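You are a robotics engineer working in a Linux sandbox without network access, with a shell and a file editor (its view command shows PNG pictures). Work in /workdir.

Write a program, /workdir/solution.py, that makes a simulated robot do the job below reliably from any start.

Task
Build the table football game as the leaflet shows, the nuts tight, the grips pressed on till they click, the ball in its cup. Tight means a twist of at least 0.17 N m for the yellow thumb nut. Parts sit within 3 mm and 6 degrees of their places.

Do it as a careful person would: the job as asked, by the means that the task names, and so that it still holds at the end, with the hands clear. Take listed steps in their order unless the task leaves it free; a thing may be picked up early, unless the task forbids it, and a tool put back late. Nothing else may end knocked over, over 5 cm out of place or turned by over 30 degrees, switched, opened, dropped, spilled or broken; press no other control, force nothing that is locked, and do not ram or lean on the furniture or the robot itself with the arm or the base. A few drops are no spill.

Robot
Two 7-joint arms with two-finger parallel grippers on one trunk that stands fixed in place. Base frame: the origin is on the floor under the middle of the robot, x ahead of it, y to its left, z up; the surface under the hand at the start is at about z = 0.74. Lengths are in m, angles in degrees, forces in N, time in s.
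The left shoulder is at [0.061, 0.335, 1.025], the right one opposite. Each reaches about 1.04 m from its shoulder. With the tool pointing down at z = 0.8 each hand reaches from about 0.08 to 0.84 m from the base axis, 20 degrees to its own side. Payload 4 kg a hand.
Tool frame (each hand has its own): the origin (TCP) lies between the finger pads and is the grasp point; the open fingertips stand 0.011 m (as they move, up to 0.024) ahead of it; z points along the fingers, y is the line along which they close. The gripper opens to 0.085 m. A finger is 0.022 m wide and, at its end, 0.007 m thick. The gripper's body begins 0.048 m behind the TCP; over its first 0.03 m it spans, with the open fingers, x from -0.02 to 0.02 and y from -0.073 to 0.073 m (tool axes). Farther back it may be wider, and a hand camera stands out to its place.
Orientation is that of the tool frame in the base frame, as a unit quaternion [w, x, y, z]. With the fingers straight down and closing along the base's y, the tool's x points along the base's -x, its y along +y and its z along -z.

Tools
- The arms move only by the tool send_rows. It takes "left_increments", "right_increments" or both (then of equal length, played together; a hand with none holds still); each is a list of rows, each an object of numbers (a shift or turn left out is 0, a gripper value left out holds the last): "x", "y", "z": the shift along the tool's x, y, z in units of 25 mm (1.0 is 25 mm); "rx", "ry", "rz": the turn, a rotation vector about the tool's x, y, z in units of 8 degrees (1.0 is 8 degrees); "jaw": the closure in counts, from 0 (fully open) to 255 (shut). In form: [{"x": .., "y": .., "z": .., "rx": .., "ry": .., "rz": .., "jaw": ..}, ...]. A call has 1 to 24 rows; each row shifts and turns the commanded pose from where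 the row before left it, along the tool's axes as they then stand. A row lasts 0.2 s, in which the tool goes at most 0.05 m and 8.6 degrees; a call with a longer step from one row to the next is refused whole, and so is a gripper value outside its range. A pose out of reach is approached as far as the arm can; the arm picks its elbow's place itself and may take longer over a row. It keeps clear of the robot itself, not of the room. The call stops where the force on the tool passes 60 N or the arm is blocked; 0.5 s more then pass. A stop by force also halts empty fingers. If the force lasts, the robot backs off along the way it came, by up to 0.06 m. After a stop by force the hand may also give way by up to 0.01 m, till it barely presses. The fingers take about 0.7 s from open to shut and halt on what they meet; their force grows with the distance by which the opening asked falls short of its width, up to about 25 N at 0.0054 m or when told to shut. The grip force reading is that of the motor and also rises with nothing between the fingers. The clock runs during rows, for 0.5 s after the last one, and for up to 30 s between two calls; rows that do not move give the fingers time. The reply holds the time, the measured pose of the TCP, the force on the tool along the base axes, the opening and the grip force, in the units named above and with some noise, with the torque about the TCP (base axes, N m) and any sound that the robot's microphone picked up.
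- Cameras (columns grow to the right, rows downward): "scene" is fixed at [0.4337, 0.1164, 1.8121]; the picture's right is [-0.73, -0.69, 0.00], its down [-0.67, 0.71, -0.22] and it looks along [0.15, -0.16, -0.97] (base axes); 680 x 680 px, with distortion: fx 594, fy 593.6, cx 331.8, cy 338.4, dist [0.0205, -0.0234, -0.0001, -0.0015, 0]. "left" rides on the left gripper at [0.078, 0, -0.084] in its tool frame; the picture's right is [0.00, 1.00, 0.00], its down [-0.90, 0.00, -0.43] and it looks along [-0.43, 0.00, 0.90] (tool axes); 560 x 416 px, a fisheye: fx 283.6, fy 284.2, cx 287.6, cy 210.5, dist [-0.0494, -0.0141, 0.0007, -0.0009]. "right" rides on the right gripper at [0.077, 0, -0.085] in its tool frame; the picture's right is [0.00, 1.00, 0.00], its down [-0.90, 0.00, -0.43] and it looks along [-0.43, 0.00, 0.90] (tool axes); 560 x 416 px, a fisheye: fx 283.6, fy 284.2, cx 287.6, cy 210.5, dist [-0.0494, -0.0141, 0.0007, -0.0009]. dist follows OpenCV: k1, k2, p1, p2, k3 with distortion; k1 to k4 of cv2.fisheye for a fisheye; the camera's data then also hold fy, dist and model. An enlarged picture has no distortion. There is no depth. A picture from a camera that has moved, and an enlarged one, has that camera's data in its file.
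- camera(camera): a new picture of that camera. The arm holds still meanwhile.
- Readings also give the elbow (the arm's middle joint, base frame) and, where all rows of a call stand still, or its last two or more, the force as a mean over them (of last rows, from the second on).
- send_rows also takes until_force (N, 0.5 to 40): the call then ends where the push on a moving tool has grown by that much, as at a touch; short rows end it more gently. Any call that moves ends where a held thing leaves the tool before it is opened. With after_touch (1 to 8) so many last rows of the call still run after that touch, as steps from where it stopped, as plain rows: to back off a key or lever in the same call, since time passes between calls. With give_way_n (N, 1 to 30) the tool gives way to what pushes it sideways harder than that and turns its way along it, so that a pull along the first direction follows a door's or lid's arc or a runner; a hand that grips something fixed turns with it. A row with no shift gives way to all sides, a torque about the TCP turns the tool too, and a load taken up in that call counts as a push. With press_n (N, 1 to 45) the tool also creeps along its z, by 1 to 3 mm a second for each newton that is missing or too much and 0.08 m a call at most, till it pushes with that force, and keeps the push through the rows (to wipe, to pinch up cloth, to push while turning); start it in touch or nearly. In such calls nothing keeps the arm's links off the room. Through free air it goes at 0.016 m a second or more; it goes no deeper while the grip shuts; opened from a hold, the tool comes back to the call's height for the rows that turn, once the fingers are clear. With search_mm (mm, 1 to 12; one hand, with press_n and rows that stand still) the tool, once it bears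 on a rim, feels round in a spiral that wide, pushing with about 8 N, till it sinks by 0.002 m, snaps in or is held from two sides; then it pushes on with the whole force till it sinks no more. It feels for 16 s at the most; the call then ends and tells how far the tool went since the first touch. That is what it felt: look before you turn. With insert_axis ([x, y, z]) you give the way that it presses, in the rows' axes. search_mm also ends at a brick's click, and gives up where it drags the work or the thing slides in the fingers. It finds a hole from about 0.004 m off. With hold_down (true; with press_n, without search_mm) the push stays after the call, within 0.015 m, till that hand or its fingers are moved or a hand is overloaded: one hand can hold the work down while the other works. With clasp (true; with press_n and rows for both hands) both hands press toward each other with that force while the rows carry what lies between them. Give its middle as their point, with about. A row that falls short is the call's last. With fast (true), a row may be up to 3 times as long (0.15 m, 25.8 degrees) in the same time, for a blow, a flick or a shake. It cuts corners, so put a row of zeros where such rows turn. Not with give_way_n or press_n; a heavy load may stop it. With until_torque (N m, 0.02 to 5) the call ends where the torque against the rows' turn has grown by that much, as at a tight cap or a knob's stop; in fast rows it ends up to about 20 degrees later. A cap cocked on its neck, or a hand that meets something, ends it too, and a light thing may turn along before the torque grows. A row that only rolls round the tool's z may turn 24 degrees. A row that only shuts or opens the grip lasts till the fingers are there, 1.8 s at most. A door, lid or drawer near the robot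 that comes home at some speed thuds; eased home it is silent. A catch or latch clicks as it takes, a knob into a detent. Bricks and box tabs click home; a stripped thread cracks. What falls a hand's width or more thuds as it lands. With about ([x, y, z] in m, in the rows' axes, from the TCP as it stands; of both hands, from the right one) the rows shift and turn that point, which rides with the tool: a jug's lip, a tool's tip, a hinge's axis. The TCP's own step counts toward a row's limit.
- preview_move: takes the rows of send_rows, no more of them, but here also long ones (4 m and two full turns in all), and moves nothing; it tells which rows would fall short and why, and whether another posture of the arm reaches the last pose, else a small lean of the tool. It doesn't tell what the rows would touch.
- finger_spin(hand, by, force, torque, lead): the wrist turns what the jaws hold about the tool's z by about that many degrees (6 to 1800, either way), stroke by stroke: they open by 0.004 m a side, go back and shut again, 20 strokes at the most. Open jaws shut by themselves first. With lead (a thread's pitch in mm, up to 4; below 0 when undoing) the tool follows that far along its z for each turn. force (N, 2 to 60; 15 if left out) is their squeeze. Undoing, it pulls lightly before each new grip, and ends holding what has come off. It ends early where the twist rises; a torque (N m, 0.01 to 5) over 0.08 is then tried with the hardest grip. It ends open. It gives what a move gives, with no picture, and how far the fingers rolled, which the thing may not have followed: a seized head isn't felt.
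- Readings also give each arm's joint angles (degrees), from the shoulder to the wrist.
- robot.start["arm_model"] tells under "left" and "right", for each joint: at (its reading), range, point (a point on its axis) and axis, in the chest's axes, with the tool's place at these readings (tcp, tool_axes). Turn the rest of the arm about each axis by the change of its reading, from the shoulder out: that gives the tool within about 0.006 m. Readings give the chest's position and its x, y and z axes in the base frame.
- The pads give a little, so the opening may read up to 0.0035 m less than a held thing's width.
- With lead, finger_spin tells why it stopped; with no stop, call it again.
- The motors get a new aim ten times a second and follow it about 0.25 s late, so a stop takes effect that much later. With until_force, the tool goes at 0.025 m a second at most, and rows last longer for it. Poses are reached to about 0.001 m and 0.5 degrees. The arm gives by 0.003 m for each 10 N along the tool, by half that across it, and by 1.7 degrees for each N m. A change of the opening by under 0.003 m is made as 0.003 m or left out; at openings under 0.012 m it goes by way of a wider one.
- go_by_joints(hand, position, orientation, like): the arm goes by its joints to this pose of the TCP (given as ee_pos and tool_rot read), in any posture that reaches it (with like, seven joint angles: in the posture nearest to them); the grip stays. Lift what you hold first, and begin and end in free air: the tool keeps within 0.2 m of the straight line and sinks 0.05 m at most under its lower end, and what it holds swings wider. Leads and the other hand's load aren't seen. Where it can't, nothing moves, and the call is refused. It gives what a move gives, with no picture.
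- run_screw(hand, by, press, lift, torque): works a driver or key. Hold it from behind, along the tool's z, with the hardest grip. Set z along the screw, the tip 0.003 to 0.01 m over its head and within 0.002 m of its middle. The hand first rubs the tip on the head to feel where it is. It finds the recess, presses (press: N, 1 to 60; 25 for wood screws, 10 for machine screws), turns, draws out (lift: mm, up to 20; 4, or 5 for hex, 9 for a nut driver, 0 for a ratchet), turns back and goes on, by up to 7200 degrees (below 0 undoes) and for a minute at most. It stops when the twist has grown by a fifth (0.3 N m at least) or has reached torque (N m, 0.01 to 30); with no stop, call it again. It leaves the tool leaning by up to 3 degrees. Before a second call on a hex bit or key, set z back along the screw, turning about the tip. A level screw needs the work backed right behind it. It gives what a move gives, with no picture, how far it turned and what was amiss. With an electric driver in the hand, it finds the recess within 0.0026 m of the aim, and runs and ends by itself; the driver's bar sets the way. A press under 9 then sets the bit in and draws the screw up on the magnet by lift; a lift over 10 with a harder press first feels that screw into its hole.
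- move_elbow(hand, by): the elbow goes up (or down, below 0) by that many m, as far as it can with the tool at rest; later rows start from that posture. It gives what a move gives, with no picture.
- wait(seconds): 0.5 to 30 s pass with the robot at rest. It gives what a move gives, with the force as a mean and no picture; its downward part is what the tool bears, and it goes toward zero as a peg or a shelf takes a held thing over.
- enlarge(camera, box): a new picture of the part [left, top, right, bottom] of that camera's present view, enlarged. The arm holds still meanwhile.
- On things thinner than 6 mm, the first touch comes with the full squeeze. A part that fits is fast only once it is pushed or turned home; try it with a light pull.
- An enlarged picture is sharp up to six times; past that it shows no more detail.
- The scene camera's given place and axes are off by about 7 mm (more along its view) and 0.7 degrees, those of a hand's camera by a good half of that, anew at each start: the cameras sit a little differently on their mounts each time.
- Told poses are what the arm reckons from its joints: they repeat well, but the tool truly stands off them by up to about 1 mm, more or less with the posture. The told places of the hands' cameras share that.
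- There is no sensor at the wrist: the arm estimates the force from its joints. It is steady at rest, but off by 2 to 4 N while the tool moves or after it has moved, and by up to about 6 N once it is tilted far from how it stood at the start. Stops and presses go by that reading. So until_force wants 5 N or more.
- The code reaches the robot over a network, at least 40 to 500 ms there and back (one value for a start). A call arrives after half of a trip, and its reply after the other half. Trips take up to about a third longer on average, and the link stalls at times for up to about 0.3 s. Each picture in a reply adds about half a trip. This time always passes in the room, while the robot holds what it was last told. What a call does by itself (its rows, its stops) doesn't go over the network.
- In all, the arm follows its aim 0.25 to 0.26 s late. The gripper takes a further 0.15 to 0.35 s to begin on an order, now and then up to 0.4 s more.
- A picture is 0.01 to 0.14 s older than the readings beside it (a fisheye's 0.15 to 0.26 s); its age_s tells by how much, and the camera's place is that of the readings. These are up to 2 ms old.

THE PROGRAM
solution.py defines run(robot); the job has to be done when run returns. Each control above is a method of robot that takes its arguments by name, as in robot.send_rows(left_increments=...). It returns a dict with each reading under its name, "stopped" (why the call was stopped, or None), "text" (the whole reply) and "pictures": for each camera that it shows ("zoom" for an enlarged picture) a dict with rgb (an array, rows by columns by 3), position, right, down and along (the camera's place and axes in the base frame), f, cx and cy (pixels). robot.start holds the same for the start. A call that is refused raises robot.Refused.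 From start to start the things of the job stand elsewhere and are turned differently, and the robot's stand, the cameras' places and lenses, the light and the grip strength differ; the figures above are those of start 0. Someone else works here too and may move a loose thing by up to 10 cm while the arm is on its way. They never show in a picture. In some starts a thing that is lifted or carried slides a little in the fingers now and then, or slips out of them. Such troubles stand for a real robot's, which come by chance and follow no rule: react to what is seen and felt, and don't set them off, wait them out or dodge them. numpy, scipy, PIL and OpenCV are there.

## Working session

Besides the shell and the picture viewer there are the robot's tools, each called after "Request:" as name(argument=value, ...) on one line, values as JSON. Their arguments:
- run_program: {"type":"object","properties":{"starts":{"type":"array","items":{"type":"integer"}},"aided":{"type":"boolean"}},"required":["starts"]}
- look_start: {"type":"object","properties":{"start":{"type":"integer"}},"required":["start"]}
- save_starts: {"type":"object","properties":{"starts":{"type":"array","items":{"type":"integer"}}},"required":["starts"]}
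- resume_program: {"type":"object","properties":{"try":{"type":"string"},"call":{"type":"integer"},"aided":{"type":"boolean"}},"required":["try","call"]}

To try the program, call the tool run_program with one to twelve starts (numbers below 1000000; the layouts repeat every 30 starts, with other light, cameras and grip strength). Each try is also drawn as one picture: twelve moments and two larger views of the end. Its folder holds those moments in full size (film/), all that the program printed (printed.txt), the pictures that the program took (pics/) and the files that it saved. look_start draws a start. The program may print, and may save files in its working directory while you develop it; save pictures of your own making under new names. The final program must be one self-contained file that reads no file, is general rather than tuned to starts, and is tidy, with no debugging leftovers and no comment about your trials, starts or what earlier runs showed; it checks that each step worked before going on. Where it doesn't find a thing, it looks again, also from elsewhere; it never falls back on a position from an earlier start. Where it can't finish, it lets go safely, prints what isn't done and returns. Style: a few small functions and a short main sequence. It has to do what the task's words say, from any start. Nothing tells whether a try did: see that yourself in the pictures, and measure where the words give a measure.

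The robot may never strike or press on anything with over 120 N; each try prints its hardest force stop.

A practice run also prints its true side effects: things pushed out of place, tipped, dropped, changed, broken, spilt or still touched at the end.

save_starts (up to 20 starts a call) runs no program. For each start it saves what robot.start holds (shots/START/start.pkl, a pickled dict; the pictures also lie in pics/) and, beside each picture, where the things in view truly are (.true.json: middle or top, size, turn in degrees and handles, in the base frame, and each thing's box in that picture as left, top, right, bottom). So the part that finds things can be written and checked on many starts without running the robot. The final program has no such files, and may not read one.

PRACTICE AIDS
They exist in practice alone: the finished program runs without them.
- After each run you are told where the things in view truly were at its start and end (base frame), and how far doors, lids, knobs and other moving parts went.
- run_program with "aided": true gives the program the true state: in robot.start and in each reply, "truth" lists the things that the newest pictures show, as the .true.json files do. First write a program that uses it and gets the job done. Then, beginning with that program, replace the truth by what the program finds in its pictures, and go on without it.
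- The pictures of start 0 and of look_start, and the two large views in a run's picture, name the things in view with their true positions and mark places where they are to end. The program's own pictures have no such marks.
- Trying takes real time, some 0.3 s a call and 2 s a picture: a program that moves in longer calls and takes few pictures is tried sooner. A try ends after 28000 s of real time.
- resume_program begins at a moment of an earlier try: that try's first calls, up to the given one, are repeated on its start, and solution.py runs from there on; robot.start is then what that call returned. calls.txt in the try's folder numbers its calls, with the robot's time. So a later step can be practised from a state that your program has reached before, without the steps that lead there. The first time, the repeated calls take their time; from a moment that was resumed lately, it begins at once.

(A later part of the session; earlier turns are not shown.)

View /workdir/dev/v.png

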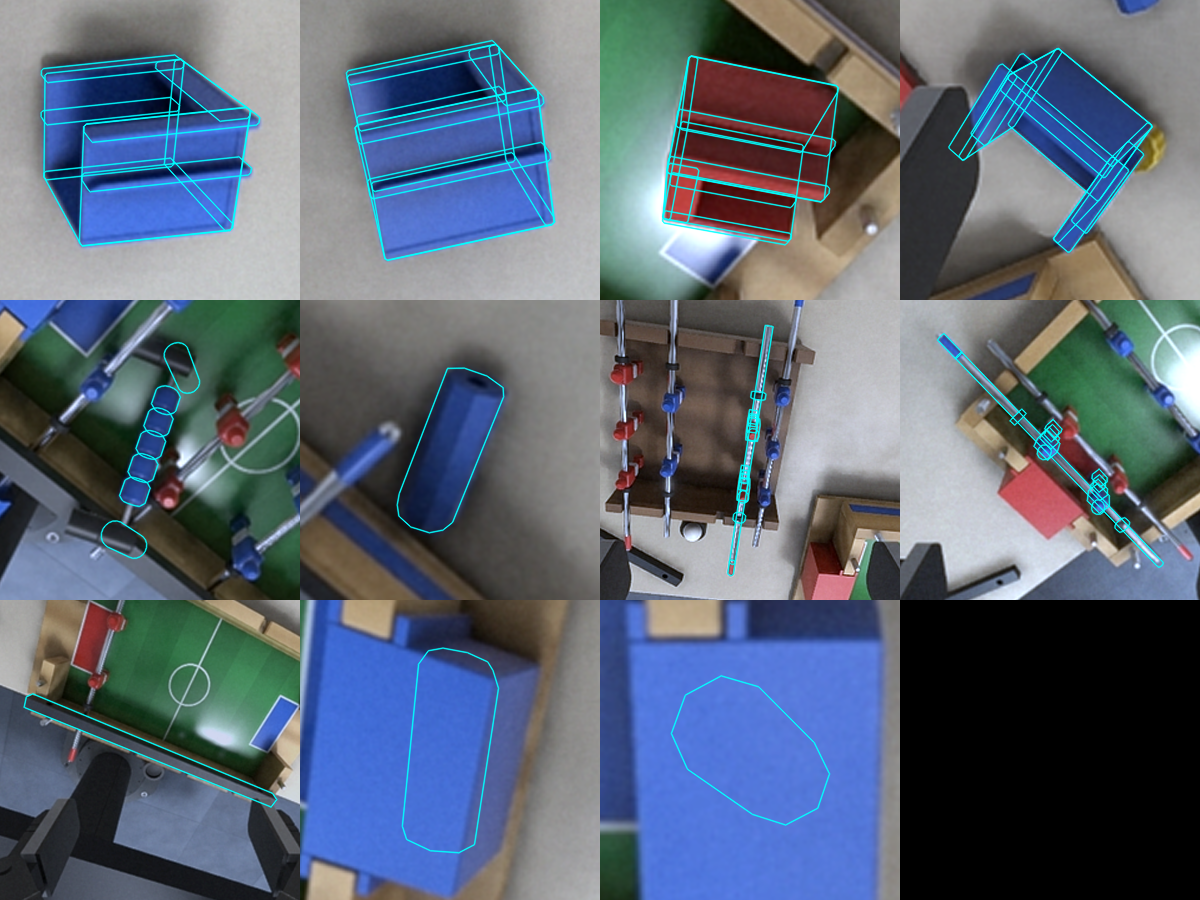

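```bash
cd /workdir/dev; ls; wc -l *.py; cat build.sh final.sh
```

```text
a_base.py
b_vision.py
bench.py
build.sh
c_models.py
d1.py
d10.py
d11.py
d2.py
d3.py
d4.py
d5.py
d6.py
d7.py
d8.py
d9.py
d_find.py
dbg.py
dims.py
drop.py
e1.py
e2.py
e3.py
e4.py
e_shop.py
ed.py
f_steps.py
final.sh
g1.py
g2.py
g3.py
g4.py
g5.py
lib.py
lib0.py
m0.png
m1.png
mont.py
mountL23.pkl
mountR23.pkl
old
q1.py
q2.py
q3.py
q4.py
q5.py
q6.py
q7.py
rect.py
s1.txt
s2.txt
sh.py
sim.py
sim2.py
sim3.py
st.py
t0.py
t1.py
t2.py
v.png
v.py
w.py
x1.py
x2.py
x3.py
x4.py
x5.py
x6.py
x7.py
x8.py
x9.py
z_run.py
   225 a_base.py
   184 b_vision.py
    32 bench.py
   229 c_models.py
    24 d1.py
     8 d10.py
     9 d11.py
    59 d2.py
    35 d3.py
    23 d4.py
    25 d5.py
    13 d6.py
     5 d7.py
    26 d8.py
    15 d9.py
   121 d_find.py
    93 dbg.py
    72 dims.py
    22 drop.py
    13 e1.py
    48 e2.py
    29 e3.py
    13 e4.py
   538 e_shop.py
     4 ed.py
   360 f_steps.py
    10 g1.py
    17 g2.py
    17 g3.py
    17 g4.py
    14 g5.py
    24 lib.py
    52 lib0.py
    15 mont.py
    12 q1.py
    17 q2.py
    29 q3.py
    25 q4.py
    84 q5.py
    20 q6.py
    11 q7.py
    33 rect.py
    15 sh.py
    56 sim.py
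    26 sim2.py
    38 sim3.py
    21 st.py
    18 t0.py
    18 t1.py
     9 t2.py
    11 v.py
    10 w.py
    11 x1.py
     6 x2.py
     8 x3.py
     8 x4.py
    25 x5.py
     9 x6.py
     7 x7.py
    11 x8.py
    14 x9.py
    18 z_run.py
  2961 total
#!/bin/bash
cd /workdir/dev && cat a_base.py b_vision.py c_models.py d_find.py e_shop.py f_steps.py "$@" > ../solution.py && python3 -m py_compile ../solution.py
#!/bin/bash
cd /workdir/dev && cat a_base.py b_vision.py c_models.py d_find.py e_shop.py f_steps.py z_run.py | grep -vE '^\s*(log\(|show\(|save\(|strict\(|log_)' > ../solution.py && python3 -m py_compile ../solution.py && python3 -m pyflakes ../solution.py 2>/dev/null; wc -l ../solution.py
[ctx3] grip slides on freely, force only in last 1.5mm, snap between 9 and 25 N; arms soft (0.55 mm/N) -> push both hands by position. search_mm tilts tool 9deg: avoid for grips. nut total roll ~2170deg. full run ~20 min real. log/show calls must stay on own lines (stripped mechanically).
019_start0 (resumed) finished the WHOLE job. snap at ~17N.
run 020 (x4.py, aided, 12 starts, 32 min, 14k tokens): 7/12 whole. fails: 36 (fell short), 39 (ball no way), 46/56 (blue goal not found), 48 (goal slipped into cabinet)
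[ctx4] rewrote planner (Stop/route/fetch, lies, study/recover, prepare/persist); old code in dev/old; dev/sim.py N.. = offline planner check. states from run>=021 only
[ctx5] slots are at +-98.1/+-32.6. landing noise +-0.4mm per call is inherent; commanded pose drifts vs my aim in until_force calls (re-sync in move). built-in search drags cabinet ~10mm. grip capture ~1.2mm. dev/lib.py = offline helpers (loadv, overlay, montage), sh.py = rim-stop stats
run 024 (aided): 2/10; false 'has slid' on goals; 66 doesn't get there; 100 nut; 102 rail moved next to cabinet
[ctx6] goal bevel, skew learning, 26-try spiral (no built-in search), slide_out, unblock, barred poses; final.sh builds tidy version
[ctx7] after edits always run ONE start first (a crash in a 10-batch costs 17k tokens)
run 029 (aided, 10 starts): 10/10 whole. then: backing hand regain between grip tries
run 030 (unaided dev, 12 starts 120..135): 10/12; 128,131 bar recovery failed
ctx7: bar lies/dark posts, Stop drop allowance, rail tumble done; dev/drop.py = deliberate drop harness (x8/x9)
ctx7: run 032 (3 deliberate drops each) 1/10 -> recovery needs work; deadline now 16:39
```

```bash
cd /workdir/dev; cat a_base.py b_vision.py
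```

```text
from functools import lru_cache
from itertools import product

import cv2
import numpy as np
from scipy.spatial.transform import Rotation

TABLE = 0.74
UP = np.array([0.0, 0.0, 1.0])


class Trouble(Exception):
    """A step has not worked."""


# ---------------------------------------------------------------- poses (4 x 4 matrices)

def shift(x=0.0, y=0.0, z=0.0):
    pose = np.eye(4)
    pose[:3, 3] = x, y, z
    return pose


def turn(x=0.0, y=0.0, z=0.0):
    """The pose of a rotation vector given in degrees."""
    pose = np.eye(4)
    pose[:3, :3] = cv2.Rodrigues(np.radians(np.array([x, y, z], float)))[0]
    return pose


def inv(pose):
    return np.linalg.inv(pose)


def apply(pose, points):
    return np.asarray(points, float) @ pose[:3, :3].T + pose[:3, 3]


def rotvec(pose):
    return Rotation.from_matrix(pose[:3, :3]).as_rotvec(degrees=True)


def wrap(angle, period=360.0):
    return (angle + period / 2) % period - period / 2


def slant(pose):
    """The rotation vector that takes the pose's z axis off the vertical."""
    axis = pose[:3, 2] * np.sign(pose[2, 2])
    across = np.cross(UP, axis)
    return across * np.degrees(np.arccos(min(1.0, axis[2]))) / max(np.linalg.norm(across), 1e-9)


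def heading(pose):
    """Where the pose's x axis points once it is set upright."""
    upright = turn(*-slant(pose)) @ pose
    return np.degrees(np.arctan2(upright[1, 0], upright[0, 0]))


def steepness(tool):
    """How far the fingers are from pointing straight down."""
    return np.degrees(np.arccos(np.clip(-tool[2, 2], -1, 1)))


def downward(point, yaw=0.0, lean=0.0):
    """A tool pose with the fingers down, the camera toward yaw, the wrist leaning that way."""
    return shift(*point) @ turn(z=yaw) @ turn(y=lean) @ turn(x=180)


def gap(a, b):
    return np.linalg.norm(a[:3, 3] - b[:3, 3]), np.linalg.norm(rotvec(inv(a) @ b))


# ---------------------------------------------------------------- arms

class Arm:
    def __init__(self, robot, side):
        self.robot, self.side = robot, side
        self.sign = 1 if side == "left" else -1
        model, start = robot.start["arm_model"][side], robot.start
        chest = shift(*start["chest position"])
        chest[:3, :3] = np.transpose(start["chest axes"])
        self.points = apply(chest, model["point"])
        self.axes = np.array(model["axis"]) @ chest[:3, :3].T
        self.zero, self.limits = np.array(model["at"]), np.array(model["range"])
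        self.shoulder = self.points[1]
        self.load, self.held, self.source, self.sounds = None, None, None, ""
        self.take(start)
        self.home = self.aim = self.pose
        self.lens = start["pictures"][side]
        self.camera = inv(self.pose) @ camera_pose(self.lens)
        self.balance, self.mount, self.fitness = np.ones(3), np.eye(4), 0.5
        self.skews, self.barred = [np.zeros(3)], []

    def take(self, reply):
        self.reply = reply
        self.sounds += "".join(line for line in reply.get("text", "").splitlines() if line.startswith("heard"))
        w, x, y, z = reply[self.side + "_tool_rot"]
        self.pose = shift(*reply[self.side + "_ee_pos"])
        self.pose[:3, :3] = Rotation.from_quat([x, y, z, w]).as_matrix()
        self.joints = np.array(reply[self.side + "_joint angles"])
        self.force = np.array(reply[self.side + "_force"])
        self.opening = reply[self.side + "_opening"]
        return reply

    def forward(self, joints):
        """The tool's pose at these joint angles, and its Jacobian."""
        chain, points, axes = np.eye(4), [], []
        for point, axis, angle in zip(self.points, self.axes, joints - self.zero):
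            points.append(apply(chain, point))
            axes.append(chain[:3, :3] @ axis)
            link = turn(*axis * angle)
            link[:3, 3] = point - link[:3, :3] @ point
            chain = chain @ link
        pose = chain @ self.home
        return pose, np.vstack([np.cross(axes, pose[:3, 3] - points).T, np.transpose(axes)])

    def posture(self, pose, bend=22.0, margin=8.0):
        """Joint angles with the elbow up and a little out that reach the pose, or None."""
        wrist = apply(pose, [0, 0, -0.31]) - self.shoulder
        if not 0.3 < np.linalg.norm(wrist) < 0.735:
            return None
        bearing = np.degrees(np.arctan2(wrist[1], wrist[0]))
        roll = self.sign * wrap(bearing - heading(pose))
        joints = np.array([-self.sign * bearing - 10, 45, -20, 65, 15, 75, roll])
        free = [0, 1, 3, 4, 5, 6]
        for _ in range(30):
            now, jacobian = self.forward(joints)
            error = np.r_[pose[:3, 3] - now[:3, 3], np.radians(rotvec(pose @ inv(now)))]
            if np.abs(error).max() < 2e-4:
                joints = wrap(joints)
                inside = (joints > self.limits[:, 0] + margin) & (joints < self.limits[:, 1] - margin)
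                return joints if inside.all() and joints[3] > bend else None
            step = np.degrees(np.linalg.lstsq(jacobian[:, free], error, rcond=1e-3)[0])
            joints[free] += step * min(1, 20 / np.abs(step).max())
        return None

    def rows(self, target, step, swing=8.0):
        """Rows along a straight line, turning the way round that the wrist allows; a long load is kept level."""
        start = self.aim
        spin = wrap(heading(target) - heading(start))
        if abs(spin) > 45 and (joints := self.posture(target, 0, 0)) is not None:
            wanted = -self.sign * (joints - self.joints)[[0, 6]].sum()
            spin = wanted + wrap(spin - wanted)
        level = bool(self.load and radius(self.load.shape) > 0.1)
        first, final = (slant(turn(z=-level * heading(pose)) @ pose) for pose in (start, target))
        way, lean = target[:3, 3] - start[:3, 3], final - first
        count = int(max(1, np.ceil(np.linalg.norm(way) / step), np.ceil((abs(spin) + np.linalg.norm(lean)) / swing)))
        rows, last = [], start
        for part in np.arange(1, count + 1) / count:
            yaw, tilt = turn(z=heading(start) + spin * part), turn(*first + lean * part)
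            pose = (yaw @ tilt if level else tilt @ yaw) @ turn(x=180)
            pose[:3, 3] = start[:3, 3] + way * part
            change, last = inv(last) @ pose, pose
            values = np.r_[change[:3, 3] / 0.025, rotvec(change) / 8]
            rows.append(dict(zip(("x", "y", "z", "rx", "ry", "rz"), values.tolist())))
        return rows

    def send(self, rows, **options):
        reply = self.take(self.robot.send_rows(**{self.side + "_increments": rows}, **options))
        if self.load and (self.opening < 0.002 or "left the tool" in (reply["stopped"] or "")):
            part, self.load, self.aim = self.load, None, self.pose
            part.last = self.pose @ self.held
            raise Trouble(f"the {part.name} slipped out of the fingers")
        return reply

    def move(self, *targets, step=0.045, **options):
        """Go through the poses in straight lines; tells whether the last was reached."""
        rows = []
        for target in targets:
            rows += self.rows(target, min(step, 0.025) if self.load else step)
            self.aim = target
        rows += [] if options else [{}] * 3
        for first in range(0, len(rows), 24):
            if self.send(rows[first:first + 24], **options)["stopped"]:
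                break
        if not self.reply["stopped"] and not self.arrived():
            self.send([{}] * 8)
        arrived = self.arrived() and not self.reply["stopped"]
        self.aim = shift(*0.5 * (self.pose - self.aim)[:3, 3]) @ self.aim if arrived else self.pose
        return arrived

    def arrived(self):
        distance, angle = gap(self.pose, self.aim)
        return distance < 0.005 and angle < 2.5

    def swing(self, target):
        """Go by the joints, into the usual posture; tells whether the robot did."""
        x, y, z, w = Rotation.from_matrix(target[:3, :3]).as_quat()
        try:
            self.take(self.robot.go_by_joints(hand=self.side, position=target[:3, 3].tolist(),
                                              orientation=[w, x, y, z], like=self.posture(target, 0, 0).tolist()))
        except self.robot.Refused:
            return False
        self.aim = self.pose if self.reply["stopped"] else target
        return not self.reply["stopped"]

    def trim(self, target):
        """Take out what is left between the tool and a pose that it has nearly reached."""
        for _ in range(2):
            distance, angle = gap(self.pose, target)
            if distance > 0.0008 or angle > 0.4:
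                self.aim = self.pose
                self.move(target)

    def regain(self, reply):
        """Go back to the aim after giving way to the other hand, whose reply tells how far."""
        target = self.aim
        self.take(reply)
        self.aim = self.pose
        self.move(target)

    def push(self, way):
        """Shift the aim, however far the tool follows it."""
        target = shift(*way) @ self.aim
        self.send(self.rows(target, 0.002) + [{}])
        self.aim = self.pose if self.reply["stopped"] else target

    def jaws(self, opening):
        """Open or shut to so many mm."""
        self.send([{"jaw": int(np.clip(round((85.3 - opening) / 0.334), 0, 255))}])

    def check(self, done, what):
        if not done:
            raise Trouble(f"{what} ({(self.reply['stopped'] or 'the hand fell short').split(';')[0]})")


# ---------------------------------------------------------------- pictures and model fitting

COLOURS = ["table", "red", "blue", "green", "yellow", "dark", "white", "wood", "brown", "hidden"]


def tint(rgb, colour):
    """How much each pixel is of this colour: about 1 if it is, about 0 on the table."""
    r, g, b = np.moveaxis(rgb, -1, 0)
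    total = r + g + b + 0.12
    if colour == "red":
        return np.clip(3.0 * (r - g - np.maximum(g - b, 0)) / total, 0, 1)
    if colour == "blue":
        return np.clip(4.5 * (b - np.maximum(r, g)) / total, 0, 1)
    if colour == "green":
        return np.clip(5.0 * (g - np.maximum(r, b)) / total, 0, 1)
    if colour == "yellow":
        return np.clip(4.0 * (np.minimum(r, g) - b) / total, 0, 1)
    if colour == "wood":
        return np.clip(7.0 * (np.minimum(r, 1.2 * g) - b) / total, 0, 1)
    if colour == "brown":
        return np.clip(8.0 * (r - b) / total, 0, 1) * np.clip(3.0 * (0.95 - g), 0, 1)
    if colour == "table":
        return np.clip(2.0 - 60.0 * (rgb.max(-1) - rgb.min(-1)) / total, 0, 1) * (total > 1.3)
    if colour == "white":
        return np.clip(1.5 - 4.0 * (rgb.max(-1) - rgb.min(-1)) / total, 0, 1) * np.clip(total - 0.5, 0, 1)
    return np.clip(0.9 - 1.1 * rgb.max(-1) + np.clip(5.0 * (b - r) / total, -0.3, 0.4), 0, 1)


class View:
    """An enlarged picture, in units of the table's colour, with its camera's pose."""

    def __init__(self, picture, balance, mount, blind=()):
        self.rgb = (picture["rgb"] / balance).astype(np.float32)
        self.focal, self.centre = picture["f"], np.array([picture["cx"], picture["cy"]])
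        self.pose = camera_pose(picture) @ mount
        self.blind = list(blind)
        self.rgb /= np.percentile(self.rgb.mean(2)[self.draw([]) == 0], 80)

    def project(self, points):
        local = apply(inv(self.pose), points)
        return local[..., :2] / np.maximum(local[..., 2:], 0.01) * self.focal + self.centre

    def ground(self, pixels, height):
        """Where these pixels' rays meet a level plane."""
        flat = (np.asarray(pixels, float) - self.centre) / self.focal
        rays = np.concatenate([flat, np.ones_like(flat[..., :1])], -1) @ self.pose[:3, :3].T
        return self.pose[:3, 3] + rays * (height - self.pose[2, 3]) / np.minimum(rays[..., 2:], -0.01)

    def draw(self, solids):
        """A picture of colour numbers, higher solids over lower ones."""
        labels = np.zeros(self.rgb.shape[:2], np.uint8)
        for colour, corners in sorted(list(solids) + self.blind, key=lambda solid: solid[1][:, 2].max()):
            hull = cv2.convexHull(np.clip(self.project(corners) * 8, -1e5, 1e5).astype(np.int32))
            cv2.fillConvexPoly(labels, hull, COLOURS.index(colour), shift=3)
        return labels

    def outline(self, solids, around=()):
        """Points on the visible colour borders of the solids, their normals in the picture and colours."""
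        labels = self.draw(list(solids) + list(around))
        points, normals, colours = [], [], []
        for colour, corners in solids:
            pixels = self.project(corners)
            ring = cv2.convexHull(pixels.astype(np.float32), returnPoints=False)[:, 0]
            sides = pixels[np.roll(ring, -1)] - pixels[ring]
            lengths = np.linalg.norm(sides, axis=1) + 1e-9
            ends = np.cumsum(lengths)
            along = np.arange(min(2, ends[-1] / 2), ends[-1], max(4, ends[-1] / 600))
            side = np.searchsorted(ends, along)
            part = (1 - (ends[side] - along) / lengths[side])[:, None]
            points.append(corners[ring[side]] * (1 - part) + corners[np.roll(ring, -1)[side]] * part)
            normals.append(sides[side, ::-1] * [1, -1] / lengths[side, None])
            colours.append(np.full(len(side), COLOURS.index(colour)))
        points, normals, colours = map(np.concatenate, (points, normals, colours))
        pixels = self.project(points)
        inner, outer, further = (sample(labels, pixels + normals * reach, cv2.INTER_NEAREST)
                                 for reach in (-1.0, 2.0, 4.0))
        hidden = COLOURS.index("hidden")
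        keep = (inner == colours) & (outer != colours) & (colours != hidden) & (further != hidden)
        keep &= ((pixels > 4) & (pixels < np.array(labels.shape[::-1]) - 5)).all(1)
        return points[keep], normals[keep], colours[keep]

    def edges(self, points, normals, colours, reach):
        """How far along its normal the picture has each border, and whether it has one."""
        steps = np.arange(-reach - 3, reach + 4)
        strips = sample(self.rgb, self.project(points)[:, None] + normals[:, None] * steps[:, None])
        match = np.zeros(strips.shape[:2])
        for number in np.unique(colours):
            match[colours == number] = tint(strips[colours == number], COLOURS[number])
        drop = np.maximum(match[:, :-4], match[:, 1:-3]) - np.minimum(match[:, 3:-1], match[:, 4:])
        places = steps[2:-2]
        best = np.argmax(drop * (1 - 0.3 * np.abs(places) / (reach + 1)), 1)
        slope = np.linalg.norm(strips[:, 3:-1] - strips[:, 1:-3], axis=2)
        weight = slope ** 3 * (np.abs(places - places[best, None]) <= 2) * (drop > 0.5 * drop.max(1)[:, None]) + 1e-12
        return weight @ places / weight.sum(1), drop[np.arange(len(best)), best] > 0.25

    def agreement(self, solids, around=()):
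        """The share of the solids' outline that lies on an edge of the picture."""
        points, normals, colours = self.outline(solids, around)
        if len(points) == 0:
            return 0.0
        reach = 0.0006 * self.focal / np.median(apply(inv(self.pose), points)[:, 2])
        miss, found = self.edges(points, normals, colours, int(2 * reach) + 2)
        return np.mean(found / (1 + (miss / reach) ** 4))


def table_colour(view):
    """The commonest hue among the brighter pixels that look at the table."""
    places = np.mgrid[0.46:0.86:0.005, -0.6:0.75:0.005, TABLE:1:1].reshape(3, -1).T
    pixels = view.project(places)
    colours = sample(view.rgb, pixels[((pixels > 0) & (pixels < len(view.rgb) - 1)).all(1)]) + 1e-3
    colours = colours[(colours[:, 1] > np.percentile(colours[:, 1], 40)) & (colours.max(1) < 0.99 * view.rgb.max())]
    hues = colours / colours[:, 1:2]
    hue = np.median(hues, 0)
    for reach in (0.15, 0.08, 0.04):
        hue = hues[np.linalg.norm(hues - hue, axis=1) < reach].mean(0)
    return hue


def camera_pose(picture):
    pose = shift(*picture["position"])
    pose[:3, :3] = Rotation.from_matrix(np.c_[picture["right"], picture["down"], picture["along"]]).as_matrix()
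    return pose


def sample(image, pixels, mode=cv2.INTER_LINEAR):
    grid = pixels.reshape(len(pixels), -1, 2).astype(np.float32)
    values = cv2.remap(image, grid, None, mode, borderMode=cv2.BORDER_REPLICATE)
    return values.reshape(pixels.shape[:-1] + image.shape[2:])


def placed(solids, pose):
    return [(colour, apply(pose, corners)) for colour, corners in solids]


def corners_of(solids):
    return np.vstack([corners for _, corners in solids])


def masked(solids):
    return [("hidden", corners) for _, corners in solids]


def nudge(change):
    return shift(*change[:3]) @ turn(*np.degrees(change[3:6]))


def fit(views, solids, guess, freedom, around=(), search=0.006, mount_freedom=None):
    """The pose near the guess at which the solids' outline lies on the pictures' edges.

    freedom says how far the pose may stray along and about its own axes (mm, degrees). Gives the
    pose, the share of the outline that was found, and the shift of the camera if that is let free.
    """
    units = np.repeat([1e-3, np.pi / 180], 3)
    stiffness = 1 / (np.r_[freedom, mount_freedom or [1e-6] * 6] * np.tile(units, 2)) ** 2
    change, told, share = np.zeros(12), [view.pose for view in views], 0.0
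    for stage in (1, 0.7, 0.4, 0.2, 0.1, 0.1):
        pose = guess @ nudge(change)
        slopes, misses, reaches, total = [], [], [], 0
        for view, camera in zip(views, told):
            view.pose = camera @ nudge(change[6:])
            points, normals, colours = view.outline(placed(solids, pose), around)
            total += len(points)
            if len(points) == 0:
                continue
            seen = apply(inv(view.pose), points)
            reach = int(np.clip(stage * search * view.focal / np.median(seen[:, 2]), 3, 60))
            miss, found = view.edges(points, normals, colours, reach)
            pull = np.c_[normals, -(normals * seen[:, :2]).sum(1) / seen[:, 2]] * view.focal / seen[:, 2:]
            own = pull @ (inv(pose) @ view.pose)[:3, :3].T
            slope = np.c_[own, np.cross(apply(inv(pose), points), own), -pull, -np.cross(seen, pull)]
            slopes.append(slope[found]), misses.append(miss[found]), reaches.append(np.full(found.sum(), reach))
        if sum(map(len, misses)) < 8:
            return guess, 0.0, np.eye(4)
        slope, miss, reach = map(np.concatenate, (slopes, misses, reaches))
        step = np.zeros(12)
        for softness in (1.0, 0.6, 0.4, 0.3, 0.3):
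            weight = 0.4 / (1 + ((miss - slope @ step) / (softness * reach)) ** 2) ** 2
            step = np.linalg.solve(slope.T * weight @ slope + np.diag(stiffness),
                                   slope.T * weight @ miss - stiffness * change)
        change += step
        share = np.sum(np.abs(miss - slope @ step) < 0.6 * reach) / total
    return guess @ nudge(change), share, nudge(change[6:])
```

```bash
cd /workdir/dev; cat c_models.py
```

```text
# ---------------------------------------------------------------- the parts (convex solids, in mm)

def mm(x=0.0, y=0.0, z=0.0, yaw=0.0):
    return shift(x / 1000, y / 1000, z / 1000) @ turn(z=yaw)


def box(colour, x, y, z):
    return colour, np.array([[a, b, c] for a in x for b in y for c in z]) / 1000


def plate(colour, x, y, z):
    """A box with its edges eased."""
    corners = box(colour, x, y, z)[1]
    inward = 0.0007 * np.sign(corners.mean(0) - corners)
    return colour, np.vstack([corners + inward * (1 - axis) for axis in np.eye(3)])


def lathe(colour, profile, at=(0, 0, 0), axis=2, sides=20):
    """A round solid from pairs of (place along the axis, radius)."""
    angles = (np.arange(sides) + 0.5) * 2 * np.pi / sides
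    rings = [np.c_[radius * np.cos(angles), radius * np.sin(angles), np.full(sides, place)]
             for place, radius in profile]
    return colour, (np.roll(np.vstack(rings), axis - 2, axis=1) + at) / 1000


def cabinet_shape():
    """x points to the blue goal, the cup hangs on the -y side."""
    solids = [box("wood", (-181, 181), (-92, 92), (0, 11.9)), box("green", (-140, 140), (-80, 80), (12,)),
              lathe("white", [(12.01, 25.9)], sides=32), lathe("green", [(12.02, 23.6)], sides=32),
              box("white", (-1.1, 1.1), (-80, 80), (12.03,)), lathe("dark", [(42, 13.5), (54, 13.5)], (0, -108, 0))]
    for side, colour in ((-1, "red"), (1, "blue")):
        solids += [box("white", (side * 109, side * 140), (-37.3, 37.3), (12.01,)),
                   box(colour, (side * 111.4, side * 138.4), (-35, 35), (12.02,)),
                   box("wood", (-152, 152), (side * 80, side * 92), (12, 64))]
        for half in (-1, 1):
            solids += [box("wood", (side * 140, side * 152), (half * 31.5, half * 92), (12, 64)),
                       lathe("hidden", [(64, 3), (88, 3)], (side * 130, half * 86, 0), sides=8),
                       lathe("hidden", [(64, 3), (76, 3)], (side * 146, half * 52, 0), sides=8)]
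    return solids


def goal_shape(colour):
    """The mouth is at -x."""
    solids = [plate(colour, x, (-30.5, 30.5), z) for x, z in (((-21, 21), (49, 52)), ((-21, -18), (42, 52)), ((18, 21), (0, 52)))]
    for side in (-1, 1):
        solids += [plate(colour, x, (side * 27.5, side * y), (0, 52))
                   for x, y in (((-21, 21), 30.5), ((-21, -18), 37), ((-4.7, -1.7), 37))]
    return solids


def rod_shape(colour, men):
    """The coloured tip is at +x."""
    solids = [lathe("dark", [(side * 58, 6), (side * 62, 6)], axis=0, sides=12) for side in (-1, 1)]
    solids += [lathe("hidden", [(-112, 3), (117, 3)], axis=0, sides=12), lathe(colour, [(117, 3.1), (132.5, 3.1)], axis=0, sides=12)]
    for x in men:
        solids += [lathe(colour, [(5, 3.5), (9, 4.9), (13, 4.9), (16, 2.5)], (x, 0, 0), sides=10),
                   box(colour, (x - 7.25, x + 7.25), (-5, 5), (-12, 5)), box("white", (x - 6, x + 6), (-4, 4), (-23, -12)),
                   box(colour, (x - 4, x + 4), (-3.5, 3.5), (-35, -23)), box(colour, (x - 5.5, x + 5.5), (-4, 4), (-43, -35))]
    return solids


def rack_shape():
    return [box("brown", (-88, 88), (-87, 87), (0, 8)), box("brown", (-88, -78), (-87, 87), (8, 58)),
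            box("brown", (78, 88), (-87, 87), (8, 58)), lathe("dark", [(42, 13.3), (54, 13.3)], (-102, 0, 0))]


def rail_shape():
    return [box("dark", (-152, 152), (-7, 7), (-6, 6))]


def nut_shape():
    return [lathe("yellow", [(0, 7.5), (4, 7.5)]), lathe("yellow", [(4, 12), (14, 12)])]


def grip_shape(colour):
    """The bore is at -x, the closed and chamfered end at +x."""
    return [lathe(colour, [(-25, 10), (21, 10), (25, 8)], axis=0, sides=8)]


def bar_shape(colour):
    solids = [lathe(colour, [(-6.3, 5), (-4.3, 7), (4.3, 7), (6.3, 5)], (13.5 * bead, 0, 27), 0, 12) for bead in range(-2, 3)]
    return solids + [lathe("dark", [(0, 6.9), (35, 6.9)], (x, 0, 0)) for x in (-52, 52)]


def ball_shape():
    return [lathe("white", [(9.5 * np.sin(a), 9.5 * np.cos(a)) for a in np.radians(np.arange(-80, 81, 16))])]


def fingertip(opening):
    """How far the fingertips stand ahead of the TCP (mm)."""
    return 24.3 - 57.15 * (1 - np.sqrt(1 - (opening / 114.3 - 0.0976) ** 2))


def hand_shape(opening):
    """The gripper in the tool frame; its first two solids are the fingers."""
    tip, face = fingertip(opening), opening / 2
    finger = [(8.5, face, tip), (8.5, face + 7, tip), (11, face, tip - 2.5), (11, face + 8, tip - 2.5),
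              (11, face + 13, tip - 14), (11, face + 13, tip - 38), (11, face, tip - 38)]
    link = [(14, face + 13, tip - 28), (14, face + 32, tip - 46), (14, face + 2, tip - 46), (14, face + 2, tip - 36)]
    knuckle = [(20, face + 32, tip - 46), (20, face + 2, tip - 42), (20, 8, -55), (20, 66 + face / 6, -55)]
    solids = [("hidden", np.array([[half * x, side * y, z] for half in (-1, 1) for x, y, z in corners]) / 1000)
              for corners in (finger, link, knuckle) for side in (-1, 1)]
    return solids + [box("hidden", (-20, 20), (-45, 45), (-78, -48))]


@lru_cache(maxsize=None)
def hand_points(opening):
    """Points spread over the gripper, its camera and the wrist, for finding how near they come to things."""
    parts = np.linspace(0, 1, 7)[:, None, None, None]
    solids = hand_shape(opening) + [box("hidden", (40, 100), (-25, 25), (-110, -70)), lathe("hidden", [(-300, 48), (-78, 48)], sides=8)]
    points = [(parts * corners[:, None] + (1 - parts) * corners).reshape(-1, 3) for _, corners in solids]
    return np.unique(np.round(np.vstack(points), 4), axis=0)


class Grasp:
    """The tool's pose in a part's frame: the fingertips reach depth past the point, the pads are width apart."""

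    def __init__(self, point, width, depth, way=0, roll=0, lean=0, flip=0):
        self.width = width
        self.tool = mm(*point, way) @ turn(x=roll) @ turn(y=lean) @ turn(x=180) @ mm(z=depth - fingertip(width), yaw=flip)

    def spare(self, lie):
        """Keep the fingertips off what the part lies on, if a slightly higher grasp does that."""
        tool = lie @ self.tool
        lift = 0.0017 - apply(tool, corners_of(hand_shape(self.width)[:2]))[:, 2].min()
        if steepness(tool) < STEEPEST and 0 < lift < 0.005:
            self.tool = inv(lie) @ shift(z=lift) @ tool


def pinches(points, width, depth, way=0, rolls=(0,), leans=range(-180, 180, 15)):
    return [Grasp(point, width, depth, way, roll, lean, flip) for point in points for roll in rolls for lean in leans for flip in (0, 180)]


class Part:
    """A thing on the table.

    lies: how it can rest on a flat top, the usual way first (turns about x and y); hangs: further
    ways it may be found; twists: turns that leave it looking alike; seats: where it may end, in the
    cabinet's frame; entry: how far it sinks into its seat (mm); berth: its place in the rack; drops:
    from where it falls into a lie that the fingers can't lay it in.
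    """

    def __init__(self, name, shape, lies=((0, 0),), hangs=(), twists=(np.eye(4),), grasps=(), seats=(), entry=0, side="right"):
        self.name, self.kind, self.shape, self.side = name, name.split()[-1], shape, side
        self.lies, self.hangs = ([self.resting(turn(*lie)) for lie in some] for some in (lies, hangs))
        self.twists, self.grasps, self.seats, self.entry = twists, grasps, seats, entry / 1000
        for grasp in grasps:
            for lie in self.lies:
                grasp.spare(lie)
        self.pose, self.last, self.seat, self.berth, self.drops = None, None, None, None, [mm(z=7)]

    def resting(self, rotation):
        """The pose in which the part stands on the origin, turned so."""
        corners = apply(rotation, corners_of(self.shape))
        return shift(*-(corners.min(0) + corners.max(0))[:2] / 2, -corners[:, 2].min()) @ rotation

    def solids(self):
        return [] if self.pose is None else placed(self.shape, self.pose)

    def lose(self):
        if self.pose is not None:
            self.last, self.pose = self.pose, None


ROD, STEEPEST = 58.5, 62
ENDS = {"red": -1, "blue": 1}
RODS = [("red", "defence", -98.1, -26), ("blue", "attack", -32.6, -66), ("red", "attack", 32.6, 66), ("blue", "defence", 98.1, 26)]


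def spins(step, axis="z"):
    return [turn(**{axis: angle}) for angle in range(0, 360, step)]


def goal_part(colour):
    grasps = pinches([(12, 0, 42)], 61, 12, leans=(0,)) + pinches([(-11.5, 0, 42), (-11.5, 0, 26)], 74, 12)
    grasps += pinches([(14, 0, 43)], 61, 8, leans=range(15, 91, 15)) + pinches([(14, 0, 9)], 61, 8, leans=range(90, 181, 15))
    grasps += pinches([(0, -24, 42), (0, 24, 42)], 42, 12, 90)
    return Part(f"{colour} goal", goal_shape(colour), [(0, 0), (0, 90), (0, -90), (90, 0), (-90, 0), (180, 0)],
                grasps=grasps, seats=[mm(157.5 * ENDS[colour], 0, 12, 90 - 90 * ENDS[colour])], entry=52)


def rod_part(colour, role, x, y):
    men, holds = ((-48, 0, 48), (24, -24)) if role == "attack" else ((-30, 30), (0,))
    part = Part(f"{colour} {role} rod", rod_shape(colour, men), [(87, 0), (-87, 0)], [(roll, 0) for roll in (0, -30, 30, -60, 60)],
                grasps=pinches([(hold, 0, 0) for hold in holds], 6, 7, rolls=range(-90, 91, 30), leans=(-15, 0, 15)),
                seats=[mm(x, 0, ROD, 90 * ENDS[colour])], entry=11, side="left")
    part.berth = mm(0, y, 55.5, 90 - 90 * ENDS[colour])
    return part


def rail_part():
    holds = [(-60, 0, 0), (60, 0, 0)]
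    part = Part("top rail", rail_shape(), [(0, 0), (90, 0)], twists=[a @ b for a in spins(180, "x") for b in spins(180)],
                grasps=pinches(holds, 14, 4, leans=range(-60, 61, 15)) + pinches(holds, 12, 4, rolls=(90,), leans=(-15, 0, 15)),
                seats=[mm(0, y, 70) for y in (-86, 86)], entry=24, side="left")
    part.drops = [mm(z=21) @ turn(x=roll) for roll in (-30, 30)]
    return part


def nut_part():
    return Part("thumb nut", nut_shape(), [(0, 0), (0, 90), (180, 0)], twists=spins(30), grasps=pinches([(0, 0, 9)], 24, 4.5),
                seats=[mm(x, y, 76) for x in (-130, 130) for y in (-86, 86)], entry=12)


def grip_part(colour):
    return Part(f"{colour} grip", grip_shape(colour), [(0, 0), (0, 90), (0, -90)], twists=spins(45, "x"), grasps=pinches([(4, 0, 0)], 18.5, 6),
                seats=[mm(x, 138 * ENDS[colour], ROD, 90 * ENDS[colour]) for team, _, x, _ in RODS if team == colour])


def score_bar_part(colour):
    grasps = pinches([(0, 0, 27)], 14, 7, rolls=(0, -15, 15, -30, 30, -45, 45, -90, 90, 180), leans=range(-45, 46, 15))
    grasps += pinches([(-52, 0, 4), (52, 0, 4)], 14, 1.7, 90, leans=(-60, 60))
    grasps += pinches([(-52, 0, 7), (52, 0, 7)], 14, 1.7, 90, leans=(-135, -120, 120, 135, 180))
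    return Part(f"{colour} score bar", bar_shape(colour), [(0, 0), (90, 0), (180, 0)], twists=spins(180), grasps=grasps,
                seats=[mm(146 * ENDS[colour], 0, 64, 90)], entry=12)


def ball_part():
    part = Part("small ball", ball_shape(), twists=spins(10), grasps=[Grasp((0, 0, 0), 19, 1)], seats=[mm(0, -108, 55.5)], entry=12, side="left")
    part.berth = mm(-102, 0, 55.5)
    return part


def kit():
    """The game's parts in the order in which the leaflet mounts them."""
    return ([goal_part(colour) for colour in ENDS] + [rod_part(*row) for row in RODS] + [rail_part(), rail_part()] + [nut_part() for _ in range(4)]
            + [grip_part(colour) for colour in ENDS for _ in range(2)] + [score_bar_part(colour) for colour in ENDS] + [ball_part()])
```

```bash
cd /workdir/dev; cat d_find.py
```

```text
# ---------------------------------------------------------------- finding things

CELL = 0.002


def footprint(solids, low, size):
    """The height of the solids over each cell of a grid."""
    heights = np.zeros(size, np.float32)
    for _, corners in sorted(solids, key=lambda solid: solid[1][:, 2].max()):
        cells = np.round((corners[:, :2] - low)[:, ::-1] / CELL * 8).astype(np.int32)
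        cv2.fillConvexPoly(heights, cv2.convexHull(cells), corners[:, 2].max(), shift=3)
    return heights


def radius(solids):
    return np.linalg.norm(corners_of(solids)[:, :2], axis=1).max()


def stamp(solids, yaw):
    """The cells that the solids cover when turned, round their origin."""
    half = int(radius(solids) / CELL) + 5
    return (footprint(placed(solids, shift(z=1) @ turn(z=yaw)), -half * CELL, (2 * half + 1,) * 2) > 0).astype(np.uint8)


def grown(grid, by):
    return cv2.dilate(grid, cv2.getStructuringElement(cv2.MORPH_ELLIPSE, (2 * round(by / CELL) + 1,) * 2))


def clearance(free):
    """How far each cell is from the nearest that isn't free."""
    return cv2.distanceTransform(np.uint8(free), cv2.DIST_L2, 3) * CELL


class Plan:
    """What several views show of a rectangle of the table, as seen from straight above."""

    def __init__(self, views, low, high, known=()):
        self.views, self.low, self.known = views, np.array(low, float), known
        self.grid = np.stack(np.meshgrid(*(np.arange(a, b, CELL) for a, b in zip(low, high)), indexing="ij"), -1)
        self.size = self.grid.shape[:2]
        self.layers = {}

    def layer(self, colour, height):
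        """How much each cell is of this colour at this height, where nothing known hides it; steep views count most."""
        if (colour, height) not in self.layers:
            points = np.dstack([self.grid, np.full(self.size, height)])
            higher = [("hidden", np.maximum(corners, [-9, -9, height])) for _, corners in self.known if corners[:, 2].max() > height]
            total, weights = 0.0, 1e-9
            for view in self.views:
                mask = cv2.erode((view.draw(higher) == 0).astype(np.float32), None, iterations=3)
                pixels, rays = view.project(points), view.pose[:3, 3] - points
                seen = sample(mask, pixels) * ((pixels > 0) & (pixels < len(mask) - 1)).all(-1)
                weight = seen * (rays[..., 2] / np.linalg.norm(rays, axis=2)) ** 10
                total, weights = total + weight * tint(sample(view.rgb, pixels), colour), weights + weight
            self.layers[colour, height] = (total / weights).astype(np.float32)
        return self.layers[colour, height]

    def matches(self, part, lie, height, allowed, count):
        """The likeliest poses of a part that lies so on a top of this height, by how its colours fit from above."""
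        shape = placed(part.shape, lie)
        colours = {colour for colour, _ in shape} - {"hidden", "wood", "white"} or {"white"}
        yaws = np.arange(0, 360, np.clip(0.3 / radius(shape), 2, 15))
        scores = np.zeros((len(yaws),) + self.size, np.float32)
        for colour in colours:
            solids = [solid for solid in shape if solid[0] == colour]
            level = np.median([0.8 * corners[:, 2].max() + 0.2 * corners[:, 2].min() for _, corners in solids])
            layer = self.layer(colour, round(height + level, 3))
            for score, yaw in zip(scores, yaws):
                inside = stamp(solids, yaw)
                ring = grown(inside, 0.006) - inside
                score += cv2.filter2D(layer, -1, inside / inside.sum() - ring / ring.sum()) / len(colours)
        best, poses = scores.max(0) * allowed, []
        while len(poses) < count and best.max() > 0.15:
            cell = np.unravel_index(best.argmax(), self.size)
            poses.append(shift(*self.grid[cell], height) @ turn(z=yaws[scores[:, cell[0], cell[1]].argmax()]) @ lie)
            hull = [("hidden", corners_of(placed(part.shape, poses[-1])))]
            best[grown(footprint(hull, self.low, self.size), 0.008) > 0] = 0
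        return poses


def likeness(views, solids, around):
    """How well the views agree with the solids: their colour inside the outline, another just outside."""
    inside, outside = [[0.0]], [[0.0]]
    for view in views:
        labels = view.draw(list(solids) + list(around))
        own = np.where(view.draw(solids) == labels, labels, 0) * (view.draw(around) != labels)
        rim = cv2.dilate(own, None, iterations=4) * (view.draw(solids) == 0) * (labels != COLOURS.index("hidden"))
        for number in set(np.unique(own)) - {0, COLOURS.index("hidden")}:
            inside.append(tint(view.rgb[own == number], COLOURS[number]))
            outside.append(tint(view.rgb[(rim == number) & (labels != number)], COLOURS[number]))
    return np.concatenate(inside).mean() - np.concatenate(outside).mean()


FLAT, ROUND, LOOSE = [6, 6, 0.01, 0.01, 0.01, 8], [6, 6, 0.01, 0.01, 0.01, 0.01], [6, 6, 8, 12, 12, 8]


def settle(part, views, guesses, around, freedom=FLAT, search=0.008, turns=None):
    """Fit the part at each guess, also turned where it might be mistaken; gives qualities and poses, the best first."""
    results, turns = [(0.0, None)], turns or {"goal": 4, "rack": 4, "grip": 2, "nut": 2}.get(part.kind, 1)
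    for guess in guesses:
        corners = corners_of(placed(part.shape, guess))
        middle = shift(*(corners.min(0) + corners.max(0)) / 2)
        own = inv(middle) @ guess
        for spin in spins(360 // turns):
            pose, share, _ = fit(views, placed(part.shape, own), middle @ spin, freedom, around, search)
            results.append((share * likeness(views, placed(part.shape, pose @ own), around), pose @ own))
    return sorted(results, key=lambda result: -result[0])


def rummage(part, views, results, around):
    """Improve on these fits with the part free to lean, again and again from near the best so far."""
    dice, lever = np.random.default_rng(0), min(0.4, 0.012 / radius(part.shape))
    results = settle(part, views, [pose for _, pose in results[:10] if pose is not None], around, LOOSE, turns=1)
    for _ in range(6):
        centre = shift(*corners_of(part.shape).mean(0))
        guesses = [pose @ centre @ nudge(dice.normal(0, [0.004] * 3 + [0.4, lever, lever])) @ inv(centre)
                   for _, pose in results[:3] * 2 if pose is not None]
        results = sorted(results + settle(part, views, guesses, around, LOOSE, turns=1), key=lambda result: -result[0])
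    return results
```

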